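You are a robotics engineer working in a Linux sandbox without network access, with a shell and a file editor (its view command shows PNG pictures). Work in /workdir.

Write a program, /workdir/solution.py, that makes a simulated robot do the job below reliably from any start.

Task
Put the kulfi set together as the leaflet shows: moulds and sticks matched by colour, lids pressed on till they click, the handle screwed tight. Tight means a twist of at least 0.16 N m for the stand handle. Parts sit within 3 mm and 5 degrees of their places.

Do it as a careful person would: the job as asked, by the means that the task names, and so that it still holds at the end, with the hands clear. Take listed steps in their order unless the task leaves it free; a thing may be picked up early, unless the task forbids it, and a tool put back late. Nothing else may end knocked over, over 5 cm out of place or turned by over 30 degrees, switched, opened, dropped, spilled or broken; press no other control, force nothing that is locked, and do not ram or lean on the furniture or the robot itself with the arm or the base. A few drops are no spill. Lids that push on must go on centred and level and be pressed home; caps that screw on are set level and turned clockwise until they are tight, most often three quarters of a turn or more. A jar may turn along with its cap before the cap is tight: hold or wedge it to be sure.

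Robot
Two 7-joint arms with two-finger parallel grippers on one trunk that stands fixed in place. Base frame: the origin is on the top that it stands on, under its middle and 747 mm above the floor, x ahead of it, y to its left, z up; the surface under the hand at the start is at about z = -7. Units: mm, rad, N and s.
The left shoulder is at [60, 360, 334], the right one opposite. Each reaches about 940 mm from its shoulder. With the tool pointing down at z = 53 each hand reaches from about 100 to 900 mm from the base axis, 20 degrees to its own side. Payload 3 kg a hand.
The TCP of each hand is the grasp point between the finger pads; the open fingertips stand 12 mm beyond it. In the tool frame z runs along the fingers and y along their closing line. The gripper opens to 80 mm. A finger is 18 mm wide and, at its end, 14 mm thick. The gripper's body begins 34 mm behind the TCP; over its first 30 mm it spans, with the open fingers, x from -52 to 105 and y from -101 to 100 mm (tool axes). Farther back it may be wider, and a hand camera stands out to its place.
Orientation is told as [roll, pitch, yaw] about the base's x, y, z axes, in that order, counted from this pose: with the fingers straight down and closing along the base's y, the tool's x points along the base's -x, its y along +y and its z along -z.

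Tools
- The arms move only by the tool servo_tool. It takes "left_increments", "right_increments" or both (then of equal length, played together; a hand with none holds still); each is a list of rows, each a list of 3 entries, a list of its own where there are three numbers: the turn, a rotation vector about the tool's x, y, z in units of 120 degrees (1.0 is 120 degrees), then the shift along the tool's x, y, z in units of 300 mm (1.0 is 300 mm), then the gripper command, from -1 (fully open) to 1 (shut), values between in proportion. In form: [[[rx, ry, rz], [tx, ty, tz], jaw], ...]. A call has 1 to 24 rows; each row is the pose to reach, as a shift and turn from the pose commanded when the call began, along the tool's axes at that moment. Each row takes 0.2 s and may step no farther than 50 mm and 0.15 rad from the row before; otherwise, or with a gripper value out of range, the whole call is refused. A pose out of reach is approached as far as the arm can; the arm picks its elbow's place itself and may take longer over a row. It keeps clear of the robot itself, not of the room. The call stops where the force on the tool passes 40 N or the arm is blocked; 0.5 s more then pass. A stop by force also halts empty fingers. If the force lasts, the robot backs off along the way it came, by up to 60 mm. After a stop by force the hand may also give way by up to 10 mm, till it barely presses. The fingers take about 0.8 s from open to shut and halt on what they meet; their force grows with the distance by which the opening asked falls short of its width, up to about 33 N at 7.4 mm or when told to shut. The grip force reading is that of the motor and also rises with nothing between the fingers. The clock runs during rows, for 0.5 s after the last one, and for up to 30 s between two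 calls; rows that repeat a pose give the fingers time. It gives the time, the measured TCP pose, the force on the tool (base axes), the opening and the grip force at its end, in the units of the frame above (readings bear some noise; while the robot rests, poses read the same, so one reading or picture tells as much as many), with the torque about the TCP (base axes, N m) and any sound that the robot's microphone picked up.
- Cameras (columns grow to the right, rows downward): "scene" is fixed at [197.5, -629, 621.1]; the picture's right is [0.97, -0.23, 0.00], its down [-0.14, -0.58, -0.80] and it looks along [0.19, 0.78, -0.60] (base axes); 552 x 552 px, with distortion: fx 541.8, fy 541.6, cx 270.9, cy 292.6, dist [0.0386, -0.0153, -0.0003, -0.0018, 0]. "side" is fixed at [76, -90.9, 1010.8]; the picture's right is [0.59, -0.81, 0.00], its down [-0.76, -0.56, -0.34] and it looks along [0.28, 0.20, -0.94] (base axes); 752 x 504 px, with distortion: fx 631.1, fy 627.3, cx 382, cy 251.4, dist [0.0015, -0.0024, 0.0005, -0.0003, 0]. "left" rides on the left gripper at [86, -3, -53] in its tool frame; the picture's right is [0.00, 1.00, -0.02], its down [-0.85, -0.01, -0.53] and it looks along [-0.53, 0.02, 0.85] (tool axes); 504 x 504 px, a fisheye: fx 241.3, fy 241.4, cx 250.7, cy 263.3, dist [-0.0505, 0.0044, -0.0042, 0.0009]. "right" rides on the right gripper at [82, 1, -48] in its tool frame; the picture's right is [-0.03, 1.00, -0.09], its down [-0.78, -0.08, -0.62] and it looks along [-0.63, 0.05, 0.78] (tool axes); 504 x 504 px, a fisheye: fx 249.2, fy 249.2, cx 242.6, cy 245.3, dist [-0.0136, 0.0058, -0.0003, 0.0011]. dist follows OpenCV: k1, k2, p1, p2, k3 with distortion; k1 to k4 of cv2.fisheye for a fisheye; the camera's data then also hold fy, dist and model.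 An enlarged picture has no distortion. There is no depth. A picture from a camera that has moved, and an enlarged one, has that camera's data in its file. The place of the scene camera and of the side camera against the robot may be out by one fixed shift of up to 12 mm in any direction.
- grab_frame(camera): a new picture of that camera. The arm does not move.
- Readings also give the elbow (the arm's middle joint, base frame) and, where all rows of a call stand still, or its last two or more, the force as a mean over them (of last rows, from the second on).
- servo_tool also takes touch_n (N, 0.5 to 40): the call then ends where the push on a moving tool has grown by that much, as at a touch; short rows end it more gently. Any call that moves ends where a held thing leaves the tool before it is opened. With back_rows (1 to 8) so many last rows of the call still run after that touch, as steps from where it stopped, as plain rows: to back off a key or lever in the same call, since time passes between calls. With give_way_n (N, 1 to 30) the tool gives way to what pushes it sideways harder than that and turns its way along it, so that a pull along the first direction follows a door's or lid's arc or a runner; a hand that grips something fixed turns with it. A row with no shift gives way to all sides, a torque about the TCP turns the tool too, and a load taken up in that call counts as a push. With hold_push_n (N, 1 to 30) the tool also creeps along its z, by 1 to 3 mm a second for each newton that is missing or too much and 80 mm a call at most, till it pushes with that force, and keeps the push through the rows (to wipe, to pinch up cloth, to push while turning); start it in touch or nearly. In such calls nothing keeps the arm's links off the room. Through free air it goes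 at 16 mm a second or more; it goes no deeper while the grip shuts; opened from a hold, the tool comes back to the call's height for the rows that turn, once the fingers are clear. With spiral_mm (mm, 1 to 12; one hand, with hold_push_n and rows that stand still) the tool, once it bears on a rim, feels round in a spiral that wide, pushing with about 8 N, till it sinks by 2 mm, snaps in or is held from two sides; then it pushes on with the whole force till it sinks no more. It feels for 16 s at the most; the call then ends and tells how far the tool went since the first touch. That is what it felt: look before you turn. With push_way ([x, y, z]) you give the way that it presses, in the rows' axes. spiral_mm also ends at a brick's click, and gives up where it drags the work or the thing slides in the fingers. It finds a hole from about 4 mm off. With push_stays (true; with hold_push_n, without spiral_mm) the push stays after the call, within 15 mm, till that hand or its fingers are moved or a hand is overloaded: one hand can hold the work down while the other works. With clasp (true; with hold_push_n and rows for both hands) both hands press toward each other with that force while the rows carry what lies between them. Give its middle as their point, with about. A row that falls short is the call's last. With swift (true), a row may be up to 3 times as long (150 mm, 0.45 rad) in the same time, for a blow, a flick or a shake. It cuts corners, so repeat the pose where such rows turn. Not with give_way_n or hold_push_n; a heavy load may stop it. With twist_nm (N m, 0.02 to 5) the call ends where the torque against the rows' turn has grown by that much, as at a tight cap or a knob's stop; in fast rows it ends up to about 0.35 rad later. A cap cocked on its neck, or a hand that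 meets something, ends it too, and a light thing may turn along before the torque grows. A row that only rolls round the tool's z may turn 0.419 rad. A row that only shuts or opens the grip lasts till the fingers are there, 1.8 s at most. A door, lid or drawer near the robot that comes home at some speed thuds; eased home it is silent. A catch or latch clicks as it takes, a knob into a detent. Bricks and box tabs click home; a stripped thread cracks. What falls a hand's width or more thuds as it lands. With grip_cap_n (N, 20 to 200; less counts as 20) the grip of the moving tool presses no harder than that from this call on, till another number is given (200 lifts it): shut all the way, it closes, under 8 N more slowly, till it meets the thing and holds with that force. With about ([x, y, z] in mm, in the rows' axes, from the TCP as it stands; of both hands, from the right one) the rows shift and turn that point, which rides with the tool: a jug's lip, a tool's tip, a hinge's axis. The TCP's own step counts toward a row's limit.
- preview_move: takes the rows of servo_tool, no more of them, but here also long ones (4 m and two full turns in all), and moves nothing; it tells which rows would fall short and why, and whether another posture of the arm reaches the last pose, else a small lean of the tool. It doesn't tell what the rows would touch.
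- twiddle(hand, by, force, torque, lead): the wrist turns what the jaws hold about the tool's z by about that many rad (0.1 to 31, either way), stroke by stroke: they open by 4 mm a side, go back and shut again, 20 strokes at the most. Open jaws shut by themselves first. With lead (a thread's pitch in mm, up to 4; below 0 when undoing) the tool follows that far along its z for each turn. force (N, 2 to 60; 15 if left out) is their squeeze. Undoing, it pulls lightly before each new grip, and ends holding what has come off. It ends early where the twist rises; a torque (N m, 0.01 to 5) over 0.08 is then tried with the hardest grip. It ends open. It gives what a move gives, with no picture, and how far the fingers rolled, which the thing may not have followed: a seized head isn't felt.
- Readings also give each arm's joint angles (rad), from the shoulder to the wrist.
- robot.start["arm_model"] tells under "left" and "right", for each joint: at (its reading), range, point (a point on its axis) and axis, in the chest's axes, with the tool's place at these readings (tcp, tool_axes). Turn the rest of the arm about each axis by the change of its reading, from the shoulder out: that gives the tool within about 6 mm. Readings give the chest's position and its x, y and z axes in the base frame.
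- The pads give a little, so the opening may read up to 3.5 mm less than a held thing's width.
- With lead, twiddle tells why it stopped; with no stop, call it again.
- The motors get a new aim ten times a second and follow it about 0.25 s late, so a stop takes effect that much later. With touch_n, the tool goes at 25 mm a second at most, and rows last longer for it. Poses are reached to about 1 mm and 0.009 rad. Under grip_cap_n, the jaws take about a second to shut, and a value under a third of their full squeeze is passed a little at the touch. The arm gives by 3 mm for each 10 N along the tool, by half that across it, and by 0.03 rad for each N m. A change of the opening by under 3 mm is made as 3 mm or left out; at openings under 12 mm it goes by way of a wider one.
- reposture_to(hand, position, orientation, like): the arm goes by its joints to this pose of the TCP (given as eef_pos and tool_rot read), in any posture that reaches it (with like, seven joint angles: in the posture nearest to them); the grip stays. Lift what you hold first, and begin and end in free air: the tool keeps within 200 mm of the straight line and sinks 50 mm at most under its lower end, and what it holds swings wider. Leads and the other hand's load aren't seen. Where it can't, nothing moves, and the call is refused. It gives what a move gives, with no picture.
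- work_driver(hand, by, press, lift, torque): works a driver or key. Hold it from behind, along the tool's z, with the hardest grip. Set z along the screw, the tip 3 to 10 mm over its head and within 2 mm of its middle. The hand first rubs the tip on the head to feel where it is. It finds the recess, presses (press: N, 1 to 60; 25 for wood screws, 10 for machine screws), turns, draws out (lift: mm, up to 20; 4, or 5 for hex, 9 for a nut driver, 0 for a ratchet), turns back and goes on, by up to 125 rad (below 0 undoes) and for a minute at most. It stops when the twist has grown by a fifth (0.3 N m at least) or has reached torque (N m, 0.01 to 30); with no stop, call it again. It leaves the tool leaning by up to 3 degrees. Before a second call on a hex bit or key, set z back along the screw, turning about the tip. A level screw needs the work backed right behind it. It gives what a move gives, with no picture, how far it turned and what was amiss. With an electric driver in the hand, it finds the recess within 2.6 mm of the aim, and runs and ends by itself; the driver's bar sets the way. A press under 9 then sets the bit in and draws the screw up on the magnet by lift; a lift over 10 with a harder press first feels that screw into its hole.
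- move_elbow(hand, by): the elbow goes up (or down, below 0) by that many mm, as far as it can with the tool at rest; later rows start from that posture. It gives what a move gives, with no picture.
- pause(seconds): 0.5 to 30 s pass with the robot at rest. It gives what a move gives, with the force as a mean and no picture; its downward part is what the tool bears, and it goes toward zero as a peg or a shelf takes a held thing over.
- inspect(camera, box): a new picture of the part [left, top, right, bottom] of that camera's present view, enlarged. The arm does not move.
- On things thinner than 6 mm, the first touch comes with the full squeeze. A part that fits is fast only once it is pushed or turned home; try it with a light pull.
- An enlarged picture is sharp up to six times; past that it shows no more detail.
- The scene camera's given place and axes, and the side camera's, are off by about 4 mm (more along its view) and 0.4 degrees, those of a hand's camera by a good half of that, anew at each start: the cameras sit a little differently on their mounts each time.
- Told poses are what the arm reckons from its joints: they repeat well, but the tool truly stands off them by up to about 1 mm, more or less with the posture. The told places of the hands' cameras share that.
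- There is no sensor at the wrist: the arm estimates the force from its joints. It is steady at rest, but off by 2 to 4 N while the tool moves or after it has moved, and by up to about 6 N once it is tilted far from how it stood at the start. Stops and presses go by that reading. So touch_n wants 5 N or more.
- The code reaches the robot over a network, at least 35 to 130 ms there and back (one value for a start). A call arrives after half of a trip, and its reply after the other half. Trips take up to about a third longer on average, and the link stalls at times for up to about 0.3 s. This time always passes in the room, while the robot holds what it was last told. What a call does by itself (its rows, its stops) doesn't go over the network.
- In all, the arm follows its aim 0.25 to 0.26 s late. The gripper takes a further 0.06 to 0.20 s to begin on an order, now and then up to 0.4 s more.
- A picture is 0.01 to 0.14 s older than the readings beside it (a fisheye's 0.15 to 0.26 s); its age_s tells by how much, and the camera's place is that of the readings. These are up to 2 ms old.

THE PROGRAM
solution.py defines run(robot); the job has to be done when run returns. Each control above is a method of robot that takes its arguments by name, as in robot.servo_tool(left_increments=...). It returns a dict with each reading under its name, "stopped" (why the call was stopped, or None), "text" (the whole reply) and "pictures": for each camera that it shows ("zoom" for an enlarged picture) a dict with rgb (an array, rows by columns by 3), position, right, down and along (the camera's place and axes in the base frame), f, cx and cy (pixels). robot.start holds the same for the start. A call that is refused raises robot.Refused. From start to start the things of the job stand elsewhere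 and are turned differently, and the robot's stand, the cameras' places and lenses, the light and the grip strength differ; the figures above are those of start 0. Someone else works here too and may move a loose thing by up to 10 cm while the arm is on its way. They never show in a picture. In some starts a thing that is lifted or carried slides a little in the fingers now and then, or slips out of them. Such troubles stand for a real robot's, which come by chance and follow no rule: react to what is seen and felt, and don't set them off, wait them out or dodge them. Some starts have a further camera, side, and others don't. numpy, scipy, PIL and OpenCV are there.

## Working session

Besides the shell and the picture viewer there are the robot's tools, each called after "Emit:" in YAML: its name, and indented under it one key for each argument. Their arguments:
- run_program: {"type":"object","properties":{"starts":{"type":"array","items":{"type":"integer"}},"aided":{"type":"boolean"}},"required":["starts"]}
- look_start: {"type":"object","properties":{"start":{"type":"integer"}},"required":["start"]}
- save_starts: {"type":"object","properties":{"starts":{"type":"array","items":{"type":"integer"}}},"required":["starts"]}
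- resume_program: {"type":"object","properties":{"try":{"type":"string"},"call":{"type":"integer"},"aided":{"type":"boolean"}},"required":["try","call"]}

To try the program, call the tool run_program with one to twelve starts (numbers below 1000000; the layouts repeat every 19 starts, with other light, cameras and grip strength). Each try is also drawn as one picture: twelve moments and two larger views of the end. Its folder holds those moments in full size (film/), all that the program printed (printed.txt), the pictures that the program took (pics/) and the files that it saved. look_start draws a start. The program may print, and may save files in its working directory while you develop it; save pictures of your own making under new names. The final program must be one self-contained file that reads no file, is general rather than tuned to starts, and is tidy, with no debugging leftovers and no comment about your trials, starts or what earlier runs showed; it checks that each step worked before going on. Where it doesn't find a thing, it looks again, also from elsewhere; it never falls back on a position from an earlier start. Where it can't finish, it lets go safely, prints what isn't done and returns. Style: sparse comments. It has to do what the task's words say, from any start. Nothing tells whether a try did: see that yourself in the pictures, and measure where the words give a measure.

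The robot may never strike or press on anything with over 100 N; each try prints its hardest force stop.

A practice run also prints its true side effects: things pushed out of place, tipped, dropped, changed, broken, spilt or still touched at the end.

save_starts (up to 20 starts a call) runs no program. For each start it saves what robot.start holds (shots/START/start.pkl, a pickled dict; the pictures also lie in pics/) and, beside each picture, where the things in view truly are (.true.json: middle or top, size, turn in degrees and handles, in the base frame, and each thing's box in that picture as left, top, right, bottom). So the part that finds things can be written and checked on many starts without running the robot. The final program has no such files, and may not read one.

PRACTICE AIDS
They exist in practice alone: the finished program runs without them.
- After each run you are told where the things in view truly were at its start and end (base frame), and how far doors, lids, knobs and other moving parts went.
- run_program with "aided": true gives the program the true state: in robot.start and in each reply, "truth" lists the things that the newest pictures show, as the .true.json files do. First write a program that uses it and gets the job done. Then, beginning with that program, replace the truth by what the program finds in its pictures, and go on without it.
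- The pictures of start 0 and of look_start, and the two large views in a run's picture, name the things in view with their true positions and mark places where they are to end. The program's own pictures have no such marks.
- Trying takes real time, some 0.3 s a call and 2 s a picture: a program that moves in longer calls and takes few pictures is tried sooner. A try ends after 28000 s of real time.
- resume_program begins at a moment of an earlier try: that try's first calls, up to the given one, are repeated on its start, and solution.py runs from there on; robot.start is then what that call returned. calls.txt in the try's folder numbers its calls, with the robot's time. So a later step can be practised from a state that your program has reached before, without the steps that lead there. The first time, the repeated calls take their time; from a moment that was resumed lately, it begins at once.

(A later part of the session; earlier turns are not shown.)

```bash
cd /workdir && cat dev/e_job.py | tail -n +381
```

```text
        return best

    def choose(self, kind):
        """What to do next. Fallen parts come first, because the stand is more in the way the fuller it is."""
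        planner = self.planner()
        parts = [part for part in self.loose if part.kind == kind]
        if not parts:
            raise Trouble(f"no further {kind} is to be seen")
        if self.elbow_room(self.stand.foot) < self.CRAMPED:
            best = self.best_relocation(planner, parts)
            if best.cost < 45:
                return best
        best = self.best_transfer(planner, [part for part in parts if not part.upright])
        if best.cost > 24 or best.start.cost > 6:
            best = min(best, self.best_transfer(planner, [part for part in parts if part.upright]), key=COST)
        if best.cost > 24:
            best = min(best, self.best_relocation(planner, parts), *(self.best_shove(planner, part) for part in parts),
                       *(self.best_removal(planner, part) for part in parts if not planner.pick_ups(part)), key=COST)
        if best.cost == np.inf:
            raise Trouble(f"no {kind} can be reached")
        return best

    def fetch(self, plan):
        arm, grip, part = plan.arm, plan.grip, plan.part
        self.attempt = [(arm, plan.start)]
        self.bring(arm, plan.start.place, plan.start.axes)
        arm.set_jaws(grip.width + GRASP_PLAY)
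        arm.clicked = False

        def aim():
            rotation = turn(swing(plan.part.axis, part.axis))
            place = part.foot + rotation @ (plan.start.place - plan.part.foot)
            arm.move(np.r_[place[:2], arm.place[2]], rotation @ plan.start.axes)
            return place

        arm.look()
        part = self.locate(arm, part, 4)
        hover = np.r_[aim()[:2], part.hull()[:, 2].max() + FINGERTIP + 18]
        if not arm.sink(hover):
            raise Trouble(f"the hand met something above the {part}")
        arm.settle()
        part = self.locate(arm, part, 2)
        place = aim()
        if arm.feel(place - 3 * grip.lands * UP, 6 if grip.lands else 8, gentle=9 if grip.lands else 4):
            if arm.place[2] > place[2] + 4:
                self.attempt.append((None, plan.start))
                raise Trouble(f"the hand met something beside the {part}")
            arm.move(arm.place + 0.6 * UP)
        arm.set_jaws(0)
        if not -6 < arm.width - grip.width < 3:
            arm.set_jaws(grip.width + GRASP_PLAY)
            raise Trouble(f"the fingers missed the {part}")
        self.loose.remove(plan.part)
        self.note_socket(part)
        arm.grip = grip
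        arm.attach(part, arm.measured)
        arm.held = arm.held.at(arm.held.foot * [1, 0, 1], unit(arm.held.axis * [1, 0, 1]))
        ring = self.stand.ring_at(part)
        rest = self.stand.seat(part.kind, ring).foot - part.foot
        if part.kind in ("handle", "lid") and grip.final and np.hypot(*rest[:2]) < 4 and -rest[2] < self.depth(part) - 3:
            if self.push_home(arm, arm.place + rest * UP):
                return self.finish(arm, ring)
        arm.move(arm.place + 40 * (part.axis if part.upright else UP), step=12)

    def remove(self, plan):
        self.fetch(plan)
        if plan.arm.held:
            self.put_aside(plan.arm)

    def shove(self, plan):
        arm, place = plan.arm, plan.start.place
        self.attempt = [(arm, plan.start)]
        self.bring(arm, place, plan.start.axes)
        arm.set_jaws(0)
        if arm.feel(place, 6, gentle=9):
            if arm.place[2] > place[2] + 6:
                raise Trouble(f"the hand met something beside the {plan.part}")
            arm.move(arm.place + 1.5 * UP)
        arm.feel(arm.place + plan.stroke, 6)
        arm.move(arm.place - 3 * unit(plan.stroke))
        arm.move(arm.place + 50 * UP, step=15)
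        self.failures.append(self.attempt.pop())
        self.survey()

    def relocate(self, plan):
        """Carries the stand, just clear of the table, to another place."""
        arm, width = plan.arm, side_grip(plan.part, 0, 0.0).width
        self.attempt = [(arm, plan.start)]
        self.bring(arm, plan.start.place, plan.start.axes)
        arm.set_jaws(width + GRASP_PLAY)
        self.locate_stand(arm, arm.look(), 4)
        place = plan.start.place + (self.stand.foot - plan.part.foot) * [1, 1, 0]
        arm.move(np.r_[place[:2], arm.place[2]])
        if arm.feel(place, gentle=4) and arm.place[2] > place[2] + 4:
            raise Trouble("the hand met something above the stand")
        arm.set_jaws(0)
        if abs(arm.width - width) < 5:
            arm.move(arm.place + 6 * UP, step=3)
            arm.feel(arm.place + plan.stroke, 10)
            arm.feel(arm.place - 7 * UP, 12, gentle=7)
        arm.set_jaws(width + GRASP_PLAY)
        arm.move(arm.place + 50 * UP, step=15)
        self.failures.append(self.attempt.pop())
        self.survey()

    def hand_over(self, giver):
        """Passes a lid that was taken upside down to the other hand, which takes it the right way up."""
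        taker = giver.other
        if taker.held:
            self.put_aside(taker)
        self.bring(giver, *easier_pose(giver, giver.held.at([400, 0, self.middle[2] + 320], taker.outward * Y), 0))
        giver.settle()
        self.locate_held(giver)
        lid = giver.carried(giver.measured)
        taker.grip = side_grip(lid, 0, 0.0)
        place, axes = easier_pose(taker, lid, np.pi / 2)
        self.travel(taker, place + 120 * lid.axis, axes)
        taker.set_jaws(taker.grip.width + 2 * GRASP_PLAY)
        taker.move(place + 50 * lid.axis, step=15)
        taker.feel(place, 10)
        if np.linalg.norm(taker.measured[0] - place) < 5:
            taker.set_jaws(0)
        if abs(taker.width - taker.grip.width) < 4:
            giver.held = None
            taker.attach(lid, taker.measured)
        (giver if taker.held else taker).set_jaws(taker.grip.width + 2 * GRASP_PLAY)
        taker.move(place + 120 * lid.axis, step=15)
        if not taker.held:
            raise Trouble(f"the {lid} could not be handed over")

    def deliver(self, arm):
        if arm.held.kind == "lid" and np.cos(arm.grip.lean) < 0:
            return self.hand_over(arm)
        planner = self.planner()
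        for goals, good_enough in zip(self.goal_sets(planner, arm.held), (4, 14, np.inf)):
            cost, goal, end = planner.delivery(arm, goals)
            if cost < good_enough:
                break
        else:
            self.put_aside(arm)
            raise Trouble("a part had to be put aside for a new grip")
        self.attempt = [(arm, end)]
        self.bring(arm, end.place, end.axes)
        view = arm.look()
        if self.locate_held(arm):
            return
        if goals[goal]:
            self.set_down(arm, goal)
        else:
            ring = self.stand.ring_at(goal)
            with suppress(Trouble):
                self.locate_stand(arm, view, 4)
            self.fit_in(arm, ring)

    def align(self, arm, goal):
        """Brings the held part in line above `goal`. Gives the tool's place once the part is down there."""
        axes = turn(swing(arm.carried().axis, goal.axis)) @ arm.axes
        place = goal.foot - axes @ arm.held.foot
        arm.move(place + UP * (arm.carried().foot - goal.foot)[2], axes, 10)
        return place

    def release(self, arm):
        part, arm.held = arm.carried(arm.measured), None
        self.loose.append(part)
        arm.set_jaws(arm.grip.width + RELEASE_PLAY)
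        arm.move(np.r_[arm.place[:2], part.hull()[:, 2].max() + FINGERTIP + 25], step=15)
        return self.loose.pop()

    def set_down(self, arm, spot):
        if not arm.sink(self.align(arm, spot) + (45 if spot.kind == "stick" else 25) * UP):
            raise Trouble(f"something is in the way of the {spot}")
        arm.settle()
        self.locate_held(arm)
        place = self.align(arm, spot)
        if not arm.feel(place - 8 * UP, 6, gentle=16) or arm.place[2] > place[2] + (6 if spot.upright else 10):
            raise Trouble(f"the {spot} found no flat place")
        arm.move(arm.place + 0.3 * UP)
        self.loose.append(spot.at(self.release(arm).foot, spot.axis))

    def depth(self, part):
        """How far a part goes into its seat."""
        return self.stand.scale * (ENTRY_HEIGHT[part.kind] - SEAT_HEIGHT[part.kind])

    def target(self, arm, kind, ring):
        """The seat of the held part, measured on what it goes into."""
        if kind not in HOSTS:
            self.locate_stand(arm, arm.zoom(self.stand), 1.5)
            return self.stand.seat(kind, ring)
        seat, host = self.stand.seat(kind, ring), self.stand.seat(HOSTS[kind], ring)
        return seat.at(seat.foot + (self.locate(arm, host, 1.5).top - host.top) * [1, 1, 0])

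    def fit_in(self, arm, ring):
        seat = self.stand.seat(arm.held.kind, ring)
        hover = self.align(arm, seat) + UP * (self.depth(seat) + self.HOVER[seat.kind])
        if not arm.sink(hover):
            raise Trouble(f"something is in the way of the {seat}")
        for _ in range(3):
            arm.settle()
            if self.locate_held(arm):
                return
            if self.push_home(arm, self.align(arm, self.target(arm, seat.kind, ring))):
                return self.finish(arm, ring)
            arm.move(np.r_[arm.place[:2], hover[2]], step=15)
        raise Trouble(f"the {seat} does not go in")

    def push_home(self, arm, place):
        """Lowers the held part into its seat by touch. Tells whether it got there."""
        kind, depth = arm.held.kind, self.depth(arm.held)
        if not arm.feel(place - 7 * UP, 6, gentle=min(depth, 6) + 13):
            return False
        short = arm.place[2] - place[2]
        if kind == "handle":
            return short < depth - 3
        if kind == "lid":
            for force in (24, 31, 36):
                if arm.clicked or short > depth - 1:
                    break
                arm.feel(arm.place - 19 * UP, force, gentle=19)
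            return arm.clicked or arm.place[2] - place[2] < 0.8
        if kind == "stick" and short < depth - 8:
            arm.feel(place - 10 * UP, 14, gentle=19)
            return arm.place[2] - place[2] < 2.5
        return short < 1.6

    def finish(self, arm, ring):
        """Lets go of a part that has gone into its seat, and checks that it is home."""
        kind = arm.held.kind
        if kind == "handle":
            self.screw_tight(arm)
        else:
            self.secured.add((kind, ring))
            self.release(arm)
        self.loose.append(self.stand.seat(kind, ring))
        self.locate_stand(arm, arm.look(), 4)
        part = self.locate(arm, self.stand.seat(kind, ring), 2, lean=0.03)
        self.loose.pop()
        self.book(part)

    def screw_tight(self, arm):
        upright = turn(swing(arm.axes[:, 2], -UP)) @ arm.axes
        knob = arm.carried().foot[2] + GRIP_SITES["handle"][0][0] * self.stand.scale + PAD_MIDDLE
        centred = np.r_[self.stand.foot[:2], knob]
        arm.held = None
        if np.linalg.norm(centred - arm.place) > 2 or arm.axes[2, 2] > -np.cos(0.03):
            arm.set_jaws(arm.grip.width + GRASP_PLAY)
            arm.move(centred, upright, 10)
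        for _ in range(4):
            arm.twiddle(12, TIGHT_TORQUE)
            if arm.reply["stopped"]:
                break
        if "torque asked" in (arm.reply["stopped"] or ""):
            self.secured.add(("handle", None))
        arm.move(arm.place + 45 * UP, step=15)

    def assemble(self):
        self.survey()
        for _ in self.steps:
            kinds = [kind for kind in ORDER if self.stand.vacant(kind)]
            if not kinds:
                return
            unsure = [part for part in self.unsure if part.kind == kinds[0]]
            loaded = [arm for arm in self.arms if arm.held and arm.held.kind == kinds[0]]
            if unsure:
                self.examine(unsure[0])
            elif loaded:
                self.deliver(loaded[0])
            else:
                plan = self.choose(kinds[0])
                steps = {Transfer: self.fetch, Removal: self.remove, Shove: self.shove, Relocation: self.relocate}
                steps[type(plan)](plan)

    def put_aside(self, arm):
        spots = self.free_spots(arm.held)
        poses = [arm.held.at(spot) for spot in spots if arm.held.kind != "stick"]
        poses += [arm.held.laid(spot, bearing) for spot in spots[:4] for bearing in np.radians(np.arange(0, 360, 60))]
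        cost, goal, end = self.planner().delivery(arm, {pose: 1 if pose.upright else 5 for pose in poses})
        if cost < np.inf:
            self.bring(arm, end.place, end.axes)
            self.set_down(arm, goal)
        elif spots:
            spot = spots[arm.reach(spots + 100 * UP, np.tile(TOOL_DOWN, (len(spots), 1, 1)))[1].argmax()]
            self.bring(arm, spot, TOOL_DOWN)
            arm.feel(spot, 6)
            self.release(arm)

    def leave(self):
        """Empties the hands and takes them clear."""
        for arm in sorted(self.arms, key=lambda arm: arm in self.parked):
            for step in [self.put_aside] * 2 + [self.park] * 2:
                if arm.held or step == self.park:
                    try:
                        step(arm)
                    except Trouble as trouble:
                        print(f"While leaving: {trouble}.")

    def run(self):
        marked, calibrated, troubles = False, False, []
        while len(troubles) < self.MOST_TROUBLES and max(Counter(troubles).values(), default=0) < self.MOST_REPEATS:
            try:
                if not calibrated:
                    self.find_stand()
                    if not marked:
                        self.mark_out()
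                    marked = True
                    self.calibrate()
                    calibrated = True
                self.assemble()
                break
            except (Trouble, np.linalg.LinAlgError) as trouble:
                print(f"Looking again: {trouble}.")
                troubles.append((str(trouble), len(self.secured)))
                self.failures, self.attempt = self.failures + self.attempt, []
        self.leave()
        if not calibrated:
            print("Not done: the stand could not be measured, so no part is fitted.")
            return
        missing = [str(self.stand.seat(kind, ring)) for kind in ORDER for ring in self.stand.vacant(kind)]
        print(f"Not done: {', '.join(missing)}." if missing else "The kulfi set is assembled.")


def run(robot):
    Job(robot).run()
```

```bash
cd /workdir && cat dev/d_plan.py; cat dev/z_debug.py; cat dev/ev.sh
```

```text
# `foot` is the part's foot in the tool frame, `lean` the angle about the tool's y from its -z to the part's axis.
# A final grip can bring the part home; the others only serve to set it down elsewhere.
# With `lands`, the fingertips feel for what is under them before they close.
Grip = namedtuple("Grip", "foot lean width final lands")
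Approach = namedtuple("Approach", "cost place axes")
Transfer = namedtuple("Transfer", "cost arm grip part start")
Removal = namedtuple("Removal", Transfer._fields)
Shove = namedtuple("Shove", "cost arm stroke part start")
Relocation = namedtuple("Relocation", Shove._fields)
NO_TRANSFER = Transfer(np.inf, None, None, None, None)
COST = itemgetter(0)
GRASP_PLAY, RELEASE_PLAY = 7.0, 3.0
# Heights and radii at which a part can be taken, the usual one first.
GRIP_SITES = {"handle": [(77.8, 16.6), (45, 6.7), (8, 10.6)], "mould": [(75.2, 21.25), (42, 18.2), (10, 15.2)],
              "lid": [(5.2, 24.05)], "stick": [(96, 6.5), (60, 2.9), (25, 2.9)], "post": [(66, 7.8)]}


def side_grip(part, site, lean, slant=0.0):
    """The grip across one of the part's sites. Close over the floor, the part is held nearer to the fingertips."""
    level, radius = part.scale * np.array(GRIP_SITES[part.kind][site])
    corner = np.array([-PAD_HALF_WIDTH * np.clip(slant / 0.4, -1, 1), 0, FINGERTIP - PAD_MIDDLE])
    drop = PAD_HALF_WIDTH * abs(np.sin(slant)) + corner[2] * np.cos(slant)
    room = (part.foot + level * part.axis)[2] - part.hull()[:, 2].min() - 0.8
    contact = PAD_MIDDLE * UP + max(1 - room / drop, 0) * corner
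    final = site == 0 and {"handle": lean == 0, "lid": False}.get(part.kind, abs(lean) < 1.8)
    return Grip(tuple(np.round(contact - level * UP @ tool_axes(0, lean), 2)), lean, 2 * radius, final, room < drop)


def grips(part):
    """The ways to take the part from above as it stands or lies."""
    found = []
    if part.kind == "lid" and part.tilt < 0.7:
        found.append(Grip((0, 0, FINGERTIP + 11.8 * part.scale + 0.5), 0.0, 14.4 * part.scale, True, True))
    if part.upright:
        return found + [side_grip(part, 0, slant, slant) for slant in np.radians(np.arange(-48, 49, 12))]
    return found + [side_grip(part, site, slant + tilt, slant) for site in range(len(GRIP_SITES[part.kind]))
                    for slant in np.radians(np.arange(-48, 49, 12 if site else 6)) for tilt in (-part.tilt, part.tilt)]


def grip_poses(part, grip, spins):
    """Tool poses for the grip, spun about the part's axis. At no spin the closing line is level."""
    spins = spins + np.arctan2(part.axis[1], part.axis[0])
    axes = turn(swing(UP, part.axis)) @ turn(np.outer(spins, UP)) @ tool_axes(0, grip.lean)
    return part.foot - axes @ grip.foot, axes


def easier_pose(arm, part, spin):
    """The pose for the arm's grip at this spin or half a turn on, whichever turns its wrist less."""
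    places, axes = grip_poses(part, arm.grip, spin + np.array([0, np.pi]))
    row = np.abs(arm.chain.inverse(places, axes)[0][:, 6] - arm.chain.neutral[6]).argmin()
    return places[row], axes[row]


class Relief:
    """Height maps, in 1 mm cells, of the things on the table.

    The work area lies round `middle`. The leaflet begins at x = `far`, or behind `free_to` if that is farther.
    `ledges` marks the cells in which an edge shows on the table, such as a tray's rim.
    """

    CORNER, SHAPE = np.array([0, -1000]), (800, 2000)
    MARGINS = (0.5, 1.8, 3, 5, 8, 13)
    PENALTIES = np.array([np.inf, 8, 4.5, 2.5, 1.2, 0.4, 0])
    HALF_WIDTH, CEILING, WRIST = 590, 345, 78
    ROBOT = np.array([(60, 360, 115), (60, -360, 115), (0, 0, 120), (-1000, 0, 1050)])

    def __init__(self, middle, far, ledges, bodies, free_to=0.0):
        self.middle, self.far, self.ledges, self.bodies, self.free_to = middle, far, ledges, bodies, free_to
        self.layers = {}

    def layer(self, beside, above):
        """The heights with a margin beside and above all things, which are drawn slice by slice."""
        if (beside, above) not in self.layers:
            slices = []
            for body in self.bodies:
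                levels = np.union1d(body.levels, np.arange(0, body.height, 4))
                sine, bearing = np.hypot(*body.axis[:2]), np.degrees(np.arctan2(*body.axis[:2]))
                for level, radius in zip(levels, np.interp(levels, body.levels, body.radii)):
                    x, y, z = body.foot + level * body.axis - np.r_[self.CORNER, 0]
                    size = round(radius * abs(body.axis[2]) + 2 * sine + beside), round(radius + beside)
                    slices.append((z + radius * sine + above, (round(y), round(x)), size, bearing))
            heights = np.full(self.SHAPE, self.middle[2] - 3, np.float32)
            for top, centre, size, bearing in sorted(slices):
                cv2.ellipse(heights, centre, size, bearing, 0, 360, float(top), -1)
            self.layers[beside, above] = heights.ravel()
        return self.layers[beside, above]

    def cells(self, points):
        x, y = np.moveaxis(np.rint(points[..., :2] - self.CORNER).astype(int), -1, 0)
        return np.ravel_multi_index((x, y), self.SHAPE, mode="clip")

    def overreach(self, points):
        """How far the points lie beyond the work area, which is deeper on either side of the leaflet."""
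        deeper = np.interp(np.abs(points[..., 1] - self.middle[1]), [260, 310], [0, 100])
        return points[..., 0] - np.maximum(self.far + deeper, self.free_to)

    def backdrop(self, points):
        """A slope that lies over the leaflet, which leans back behind the stand."""
        return self.middle[2] + np.clip(self.overreach(points) / 0.4, 0, 260)

    def admits(self, points):
        """Whether each set of points keeps off the robot's columns and the sides of the work area."""
        clear = [(np.hypot(points[..., 0] - x, points[..., 1] - y) > radius).all(-1) for x, y, radius in self.ROBOT]
        return np.all(clear, axis=0) & (np.abs(points[..., 1] - self.middle[1]).max(-1) < self.HALF_WIDTH)

    def headroom(self, points):
        """How far each set of points has to rise to pass well over everything near it."""
        needed = np.maximum(self.layer(100, 15)[self.cells(points)], self.backdrop(points) + 15)
        return (needed - points[..., 2]).max(-1)

    def wrist_room(self, balls):
        """The height by which each set of the wrist's balls is clear."""
        below = np.maximum(self.layer(self.WRIST - 10, 0)[self.cells(balls)], self.backdrop(balls + 40 * X) + 10)
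        return (balls[..., 2] - self.WRIST - below).min(-1)

    def penalty(self, fingers, rest):
        """The cost of the hand's nearness to things, for each of several poses."""
        points = np.concatenate([fingers, rest], axis=1)
        cells, heights = self.cells(points), points[..., 2]
        kept = sum((self.layer(margin, margin)[cells] < heights).all(1) for margin in self.MARGINS)
        over_slope = np.where(self.overreach(points) > -20, heights - self.backdrop(points), np.inf).min(1)
        inside = (over_slope > -3) & (rest[..., 2].min(1) > self.middle[2] + 18) & self.admits(rest)
        on_ledge = (self.ledges.ravel()[cells] & (heights < self.middle[2] + TRAY_RIM)).sum(1)
        cost = self.PENALTIES[kept] + np.clip(1 - over_slope / 80, 0, 1) + np.minimum(on_ledge, 6)
        return np.where(inside, cost, np.inf)


class Planner:
    """Chooses arms, grips and tool poses for one state of the table.

    Goals map poses of a part to the cost of going on from there, which is 0 for a seat.
    Failures are pairs of arm and approach, with no arm where something was in the fingers' way.
    """

    def __init__(self, arms, relief, failures):
        self.arms, self.relief, self.bodies, self.failures = arms, relief, relief.bodies, failures
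        self.approaches = {}

    def free_arms(self):
        return [arm for arm in self.arms if not arm.held]

    def relief_round(self, part):
        """The relief without the part and what it sits on."""
        others = [body for body in self.bodies if body is not part and
                  (body.kind == "plate" or not part.upright or np.linalg.norm((body.centre - part.centre)[:2]) > 8)]
        relief = Relief(self.relief.middle, self.relief.far, self.relief.ledges, others, part.hull()[:, 0].max() - 8)
        if len(others) == len(self.bodies):
            relief.layers = self.relief.layers
        return relief

    def rate(self, arm, places, axes, opening, relief, cost):
        """Adds to the poses' costs for nearness to things, to the arm's limits and to poses that failed."""
        cost = cost + np.arccos(-axes[:, 2, 2].clip(-1, 1))
        rows = np.flatnonzero(cost < np.inf)
        cost[rows] += relief.penalty(*(places[rows, None] + points @ axes[rows].swapaxes(1, 2)
                                       for points in arm.surface(opening)))
        rows = np.flatnonzero(cost < np.inf)
        if len(rows):
            lifts = np.array([0, 70, 170])[:, None, None] * UP
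            joints, ease = arm.reach((places[rows] + lifts).reshape(-1, 3), np.tile(axes[rows], (len(lifts), 1, 1)))
            joints, ease = joints[:len(rows)], ease.reshape(len(lifts), -1).min(0)
            balls = arm.chain.wrist_points(joints)
            aside = relief.HALF_WIDTH - 50 - np.abs(balls[..., 1] - relief.middle[1]).max(1)
            ease = np.min([ease, relief.wrist_room(balls) / 15, aside / 20], axis=0)
            cost[rows] += np.where(ease > 0, 1.5 * (1 - ease) ** 2 + 0.15 * np.abs(joints[:, 6]), np.inf)
        for culprit, failed in self.failures:
            alike = np.exp(-((axes - failed.axes) ** 2).sum((1, 2)))
            apart = np.linalg.norm(places - failed.place, axis=1)
            cost += (culprit is arm) * (apart < 25) * (1 + 4 * alike)
            cost += (culprit is None) * (apart < 15) * 7 * (axes[:, :, 1] @ failed.axes[:, 1]) ** 4
        return cost

    def weigh(self, arm, part, grip, relief):
        places, axes = grip_poses(part, grip, np.radians(np.arange(0, 360, 7.5)))
        roll = np.abs(axes[:, 2, 1])
        opening = grip.width + (GRASP_PLAY if part in self.bodies else RELEASE_PLAY)
        fits = not part.contains(places[0] + arm.surface(opening)[1] @ axes[0].T, 2).any()
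        cost = np.where(fits & (roll < (0.15 if grip.lands else 0.3)) & (axes[:, 2, 2] < 0.3), 4 * roll, np.inf)
        cost = self.rate(arm, places, axes, opening, relief, cost)
        return Approach(cost.min(), places[cost.argmin()], axes[cost.argmin()])

    def options(self, part, pairs):
        """The best approach to the part for each pair of arm and grip."""
        relief = self.relief_round(part)
        for arm, grip in pairs:
            if (arm, part, grip) not in self.approaches:
                self.approaches[arm, part, grip] = self.weigh(arm, part, grip, relief)
        return [self.approaches[arm, part, grip] for arm, grip in pairs]

    def transfer(self, part, goals):
        """The cheapest way to bring the part to one of the goals."""
        best = NO_TRANSFER
        if part.kind == "lid" and part.axis[2] < -0.7:
            return next((plan for plan in self.pick_ups(part) if np.cos(plan.grip.lean) < -0.85), best)
        pairs = [(arm, grip) for arm in self.arms for grip in grips(part)
                 if (grip.final or any(goals.values())) and not (arm.held and part in self.bodies)]
        starts = dict(zip(pairs, self.options(part, pairs)))
        for goal in sorted(goals, key=goals.get):
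            fitting = [pair for pair in pairs
                       if (pair[1].final or goals[goal]) and starts[pair].cost + goals[goal] < best.cost]
            for pair, end in zip(fitting, self.options(goal, fitting) if fitting else []):
                if starts[pair].cost + end.cost + goals[goal] < best.cost:
                    best = Transfer(starts[pair].cost + end.cost + goals[goal], *pair, part, starts[pair])
        return best

    def pick_ups(self, part):
        """The possible ways to take the part, the easiest first."""
        pairs = list(product(self.free_arms(), grips(part)))
        plans = [Transfer(start.cost, *pair, part, start) for pair, start in zip(pairs, self.options(part, pairs))]
        return sorted((plan for plan in plans if plan.cost < np.inf), key=COST)

    def shoves(self, part):
        """Ways to push the part along the table with shut fingers. Each tells where the part should end up."""
        relief = self.relief_round(part)
        yaw, pitch, gap = (v.ravel() for v in np.meshgrid(np.radians(np.arange(0, 360, 15)),
                                                          [-0.55, -0.3, 0, 0.2, 0.4], [0, 10, 20]))
        axes = np.array([tool_axes(*angles) for angles in zip(yaw, pitch)])
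        share = 0.2 if part.upright else 0.5 if part.kind in ("mould", "lid") else 0.8
        for way, length in product(heading(np.arctan2(part.axis[1], part.axis[0]) + np.arange(16) * np.pi / 8), (30, 60, 90)):
            stages = [part.at(part.foot + shift * way, part.axis) for shift in range(15, length + 1, 15)]
            if any(stage.overlaps(body) and not (stage is stages[0] and part.overlaps(body))
                   for stage, body in product(stages, relief.bodies)):
                continue
            behind = part.foot + share * part.height * part.axis - np.outer(np.arange(0, 140, 2), way)
            back = behind[np.flatnonzero(part.contains(behind, 15)).max(initial=10)]
            places = back - 4 * UP - np.outer(gap, way) - FINGERTIP * axes[:, :, 2]
            strokes = np.outer(length + 5 + gap / 2, way)
            for arm in self.free_arms():
                cost = self.rate(arm, places, axes, 0, self.relief, gap / 10)
                for progress in (0.5, 1):
                    cost = self.rate(arm, places + progress * strokes, axes, 0, relief, cost)
                row = cost.argmin()
                if cost[row] < np.inf:
                    start = Approach(cost[row] / 3, places[row], axes[row])
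                    yield Shove(start.cost + 5 + length / 15, arm, strokes[row], stages[-1], start)

    def relocation(self, kind, shift):
        """The easiest way to carry the stand, without turning it, by its handle or post."""
        part = next(body for body in self.bodies if body.kind == kind)
        others = [body for body in self.bodies if np.linalg.norm((body.centre - part.centre)[:2]) > 80 * part.scale]
        reliefs = self.relief_round(part), Relief(self.relief.middle, self.relief.far, self.relief.ledges, others)
        plans = []
        for arm, grip in product(self.free_arms(), grips(part)):
            places, axes = grip_poses(part, grip, np.radians(np.arange(0, 360, 15)))
            cost = np.zeros(len(places))
            for offset, relief in zip((0, shift), reliefs):
                cost = self.rate(arm, places + offset, axes, grip.width + GRASP_PLAY, relief, cost)
            start = Approach(cost.min(), places[cost.argmin()], axes[cost.argmin()])
            plans.append(Relocation(start.cost, arm, shift, part, start))
        return min(plans, key=COST, default=NO_TRANSFER)

    def extended(self, goals, stopovers):
        """The goals together with those stopovers from which one of them can be reached."""
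        costs = {spot: 4 + self.transfer(spot, goals).cost for spot in stopovers}
        return {**goals, **{spot: cost for spot, cost in costs.items() if cost < np.inf}}

    def delivery(self, arm, goals):
        """The cheapest goal for the part that the arm holds, as (cost, goal, approach)."""
        ends = [(self.options(goal, [(arm, arm.grip)])[0], goal) for goal in goals if arm.grip.final or goals[goal]]
        return min([(end.cost + goals[goal], goal, end) for end, goal in ends] + [(np.inf, None, None)], key=COST)




# ---------------------------------------------------------------- debug wrappers (never in the final file)
import pickle, time, traceback
np.set_printoptions(suppress=True, precision=1, linewidth=200)
_D = dict(n=0, t=0.0, log=[], rec=[], job=None, truth=None)
def _log(*a): _D['log'].append(f"[{_D['n']} {_D['t']:.0f}s] " + ' '.join(str(x) for x in a))
def _plain(o):
    if isinstance(o, Body): return ('B', o.kind, o.colour, o.scale, o.foot, o.axis)
    if isinstance(o, Stand): return ('S', o.foot, o.axes, o.scale, o.colours, set(o.fitted))
    if isinstance(o, View): return ('V', o._n, o._pic, o.position, o.axes, o.tool, o.opening, o._grey)
    if isinstance(o, (list, tuple)): return [_plain(x) for x in o]
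    return o
class _Spy:
    def __init__(s, r): s._r = r; s.start = r.start; s.Refused = r.Refused
    def __getattr__(s, name):
        f = getattr(s._r, name)
        def call(**kw):
            if _D.get('drop') and name == 'servo_tool': _drop(kw)
            r = f(**kw); _D['n'] += 1; _D['t'] = r.get('time', _D['t'])
            if r.get('truth'): _D['truth'] = r['truth']
            heard = [l for l in r['text'].split('\n') if 'heard' in l or 'rolled' in l or 'out of reach' in l]
            if 'out of reach' in r['text'] or name == 'reposture_to': heard += [r[k + '_joint angles'] for k in ('left', 'right')] + [r[k + '_eef_pos'] for k in ('left', 'right')]
            st = r.get('stopped')
            st = st and 'as much as was asked' not in st and st.split('; the commanded')[0]
            if heard or st: _log('  !!', name, st or '', heard)
            return r
        return call
_RNG = np.random.default_rng()
def _drop(kw):
    arm, left = _D['drop']; rows = kw.get(arm.side + '_increments')
    if rows is None: return
    if not arm.held: _D['drop'] = None
    elif left < len(rows):
        for row in rows[left:]: row[2] = 1 - (arm.width + 6) / 40
        _D['drop'] = None; _log('DROP', arm.held, arm.place)
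    else: _D['drop'] = arm, left - len(rows)
_vi = View.__init__
def _view_init(s, picture, position, axes, tool, opening, grey):
    _vi(s, picture, position, axes, tool, opening, grey); s._n = _D['n']; s._grey = grey
    s._pic = {k: v for k, v in picture.items() if k != 'rgb'}
View.__init__ = _view_init
def _true(b):
    T = [t for t in _D['truth'] or [] if t['name'].endswith(b.kind if isinstance(b, Body) else 'stand')]
    if not T: return ''
    t = min(T, key=lambda t: np.linalg.norm(np.array(t['centre']) - b.centre)); d = b.centre - t['centre']
    return f" err{d if isinstance(b, Body) else d[:2]} tt{t['tilt']}" if np.linalg.norm(d[:2]) < 20 else ''
_fit = fit_outline
def fit_outline(view, thing, moves, blockers=(), pivot=None):
    out, q = _fit(view, thing, moves, blockers, pivot)
    who = [f.name for f in traceback.extract_stack()[:-1] if f.name[0] != '<' and f.name != 'fit_held'][-1]
    if who in ('refined', 'search_held'): return out, q
    view = view[0]
    _D['rec'].append(('fit', who, _plain([view, thing, moves, blockers, pivot, out, q]), _D['truth']))
    ex = f"tilt{np.degrees(np.linalg.norm(swing(thing.axis, out.axis))):.1f}/{np.degrees(np.arccos(min(1,out.axis[2]))):.1f}" if isinstance(out, Body) else f"yaw{np.degrees(out.yaw - thing.yaw):.1f}"
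    if who != 'calibrate' and who != 'spot_stand': _log('  fit', who, thing if isinstance(thing, Body) else 'stand', f"q{q:.2f} d{out.centre - thing.centre} {ex}{_true(out)}")
    return out, q
def _wrap(cls, name, before=None, after=None):
    f = getattr(cls, name)
    def g(s, *a, **k):
        if before: before(s, *a, **k)
        t0 = time.process_time(); r = f(s, *a, **k); _D['cpu'] = time.process_time() - t0
        if after: after(s, r, *a, **k)
        return r
    setattr(cls, name, g)
_wrap(Arm, 'feel', after=lambda s, r, place, force=8, gentle=0: (r or gentle) and _log('  feel', force, 'touch' if r else 'free', 'left over', s.measured[0] - place, 'F', np.array(s.reply[s.side + '_contact_force'])))
_wrap(Arm, 'set_jaws', after=lambda s, r, o: o == 0 and _log('  width', s.width, 'q', np.round(s.joints, 2).tolist()))
_wrap(Job, 'choose', after=lambda s, p, kind: _log('PLAN' + ' REMOVE' * isinstance(p, Removal) + ' RELOCATE' * isinstance(p, Relocation), p.part, p.part.foot, f'az{p.part.axis[2]:.2f}', p.arm.side, f"SHOVE{p.stroke}" if isinstance(p, (Shove, Relocation)) else f"lean{np.degrees(p.grip.lean):.0f} w{p.grip.width:.1f}", f"cost{p.cost:.1f}/{p.start.cost:.1f} cpu{_D['cpu']:.0f}"))
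_wrap(Job, 'fit_in', before=lambda s, arm, ring: _log(' SEAT', arm.held, ring, 'q', np.round(arm.joints, 2).tolist()))
_wrap(Job, 'set_down', before=lambda s, arm, spot: _log(' STAGE', arm.held, spot.foot, 'q', np.round(arm.joints, 2).tolist()))
_wrap(Job, 'calibrate', after=lambda s, r: _log('CALIB', s.stand.foot, f"dia{178 * s.stand.scale:.1f} yaw{np.degrees(s.stand.yaw):.1f}", *[np.r_[a.eye_error[:3], 1000 * a.eye_error[3:]] for a in s.arms]))
def _surveyed(s, r):
    _D['rec'].append(('survey', '', _plain([s.views, s.stand, s.loose, dict(s.wanted()), s.middle]), _D['truth']))
    _log('SURVEY', len(s.views), 'views', len(s.loose), 'of', sum(s.wanted().values()), f"cpu{_D['cpu']:.0f} stand", s.stand.foot, '|', ' '.join(f"{p.colour[0]}{p.kind[0]}{'~' if p in s.unsure else ''}{p.centre[0]:.0f},{p.centre[1]:.0f}" for p in s.loose))
_wrap(Job, 'survey', after=_surveyed)
_wrap(Job, 'book', after=lambda s, r, p: _log('  BOOK', p, 'loose' if p in s.loose else 'home', p.foot - s.stand.seat(p.kind, s.stand.ring_at(p)).foot, f'tilt{np.degrees(p.tilt):.1f}', _true(p)))
def _refined(s, r, o):
    _D['rec'].append(('refined', '', _plain([s.views, s.model, s.blockers, o, r]), _D['truth']))
    _log('  refined', s.model, len(s.views), *[f'{b[0]:.2f}({a[0]:.2f}){b[1].centre.round()}t{np.degrees(b[1].tilt):.0f}' for a, b in sorted(zip(o, r), key=lambda x: -x[1][0])[:3]])
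_wrap(PartSearch, 'refined', after=_refined)
def _fetched(s, r, plan):
    k = plan.part.kind
    if plan.arm.held and plan.part.upright and _D.get('n' + k, 0) < 3 and _RNG.random() < _DROP.get(k, 0):
        _D['n' + k] = _D.get('n' + k, 0) + 1 + 2 * (k == 'handle'); _D['drop'] = plan.arm, int(_RNG.integers(0, 32))
_wrap(Job, 'fetch', after=_fetched)
_DROP = dict(_ODDS)
_adj = adjust
def adjust(stand, sightings):
    _D['rec'].append(('adjust', '', _plain([stand, sightings]), _D['truth'])); return _adj(stand, sightings)
def _trouble_init(s, m): Exception.__init__(s, m); _log('TROUBLE', m)
Trouble.__init__ = _trouble_init
Job.MOST_TROUBLES = _MOST
_run = run
_print = print
def print(*a):
    if not str(a[0]).startswith('Looking again'): _print(*a)
def run(robot):
    try: _run(_Spy(robot))
    except Exception: _log(traceback.format_exc()); print(traceback.format_exc()[-700:])
    finally:
        open('log.txt', 'w').write('\n'.join(_D['log']) + '\n'); pickle.dump(_D['rec'], open('rec.pkl', 'wb'))
        print('calls', _D['n'], 'time', _D['t'])
#!/bin/bash
# ev.sh run [from to]: compact event list
awk -v a=${2:-0} -v b=${3:-99999} '{n=substr($1,2)+0} n>=a && n<=b' $1/log.txt | grep -E "PLAN|TROUBLE|DROP|STAGE|BOOK|!!|NUDGE|PASS|Error|File" | grep -v "reposture_to\|snap\|fingers rolled\|slipped out\|left the tool\|^.*servo_tool  \['heard: thud'\]$" | sed -E 's/^\[([0-9]+) [0-9]+s\] */\1 /; s/ q \[.*//; s/ cpu.*//; s/ w[0-9.]+ / /; s/ az1.00//; s/ home .*/ home/; s/ +/ /g; s/\.[0-9]?([] ])/\1/g; s/(pink|yellow|green|white|blue) (mould|lid|stick|handle)/\1-\2/; s/hand out of reach, approached as far as the arm can: row[0-9, ]*//; s/!! servo_tool//; s/ err.*//' | cut -c1-${W:-110} | awk '{k=$0; sub(/^[0-9]+ /,"",k); if(k!=p && k!=pp) print; pp=p; p=k}'
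```

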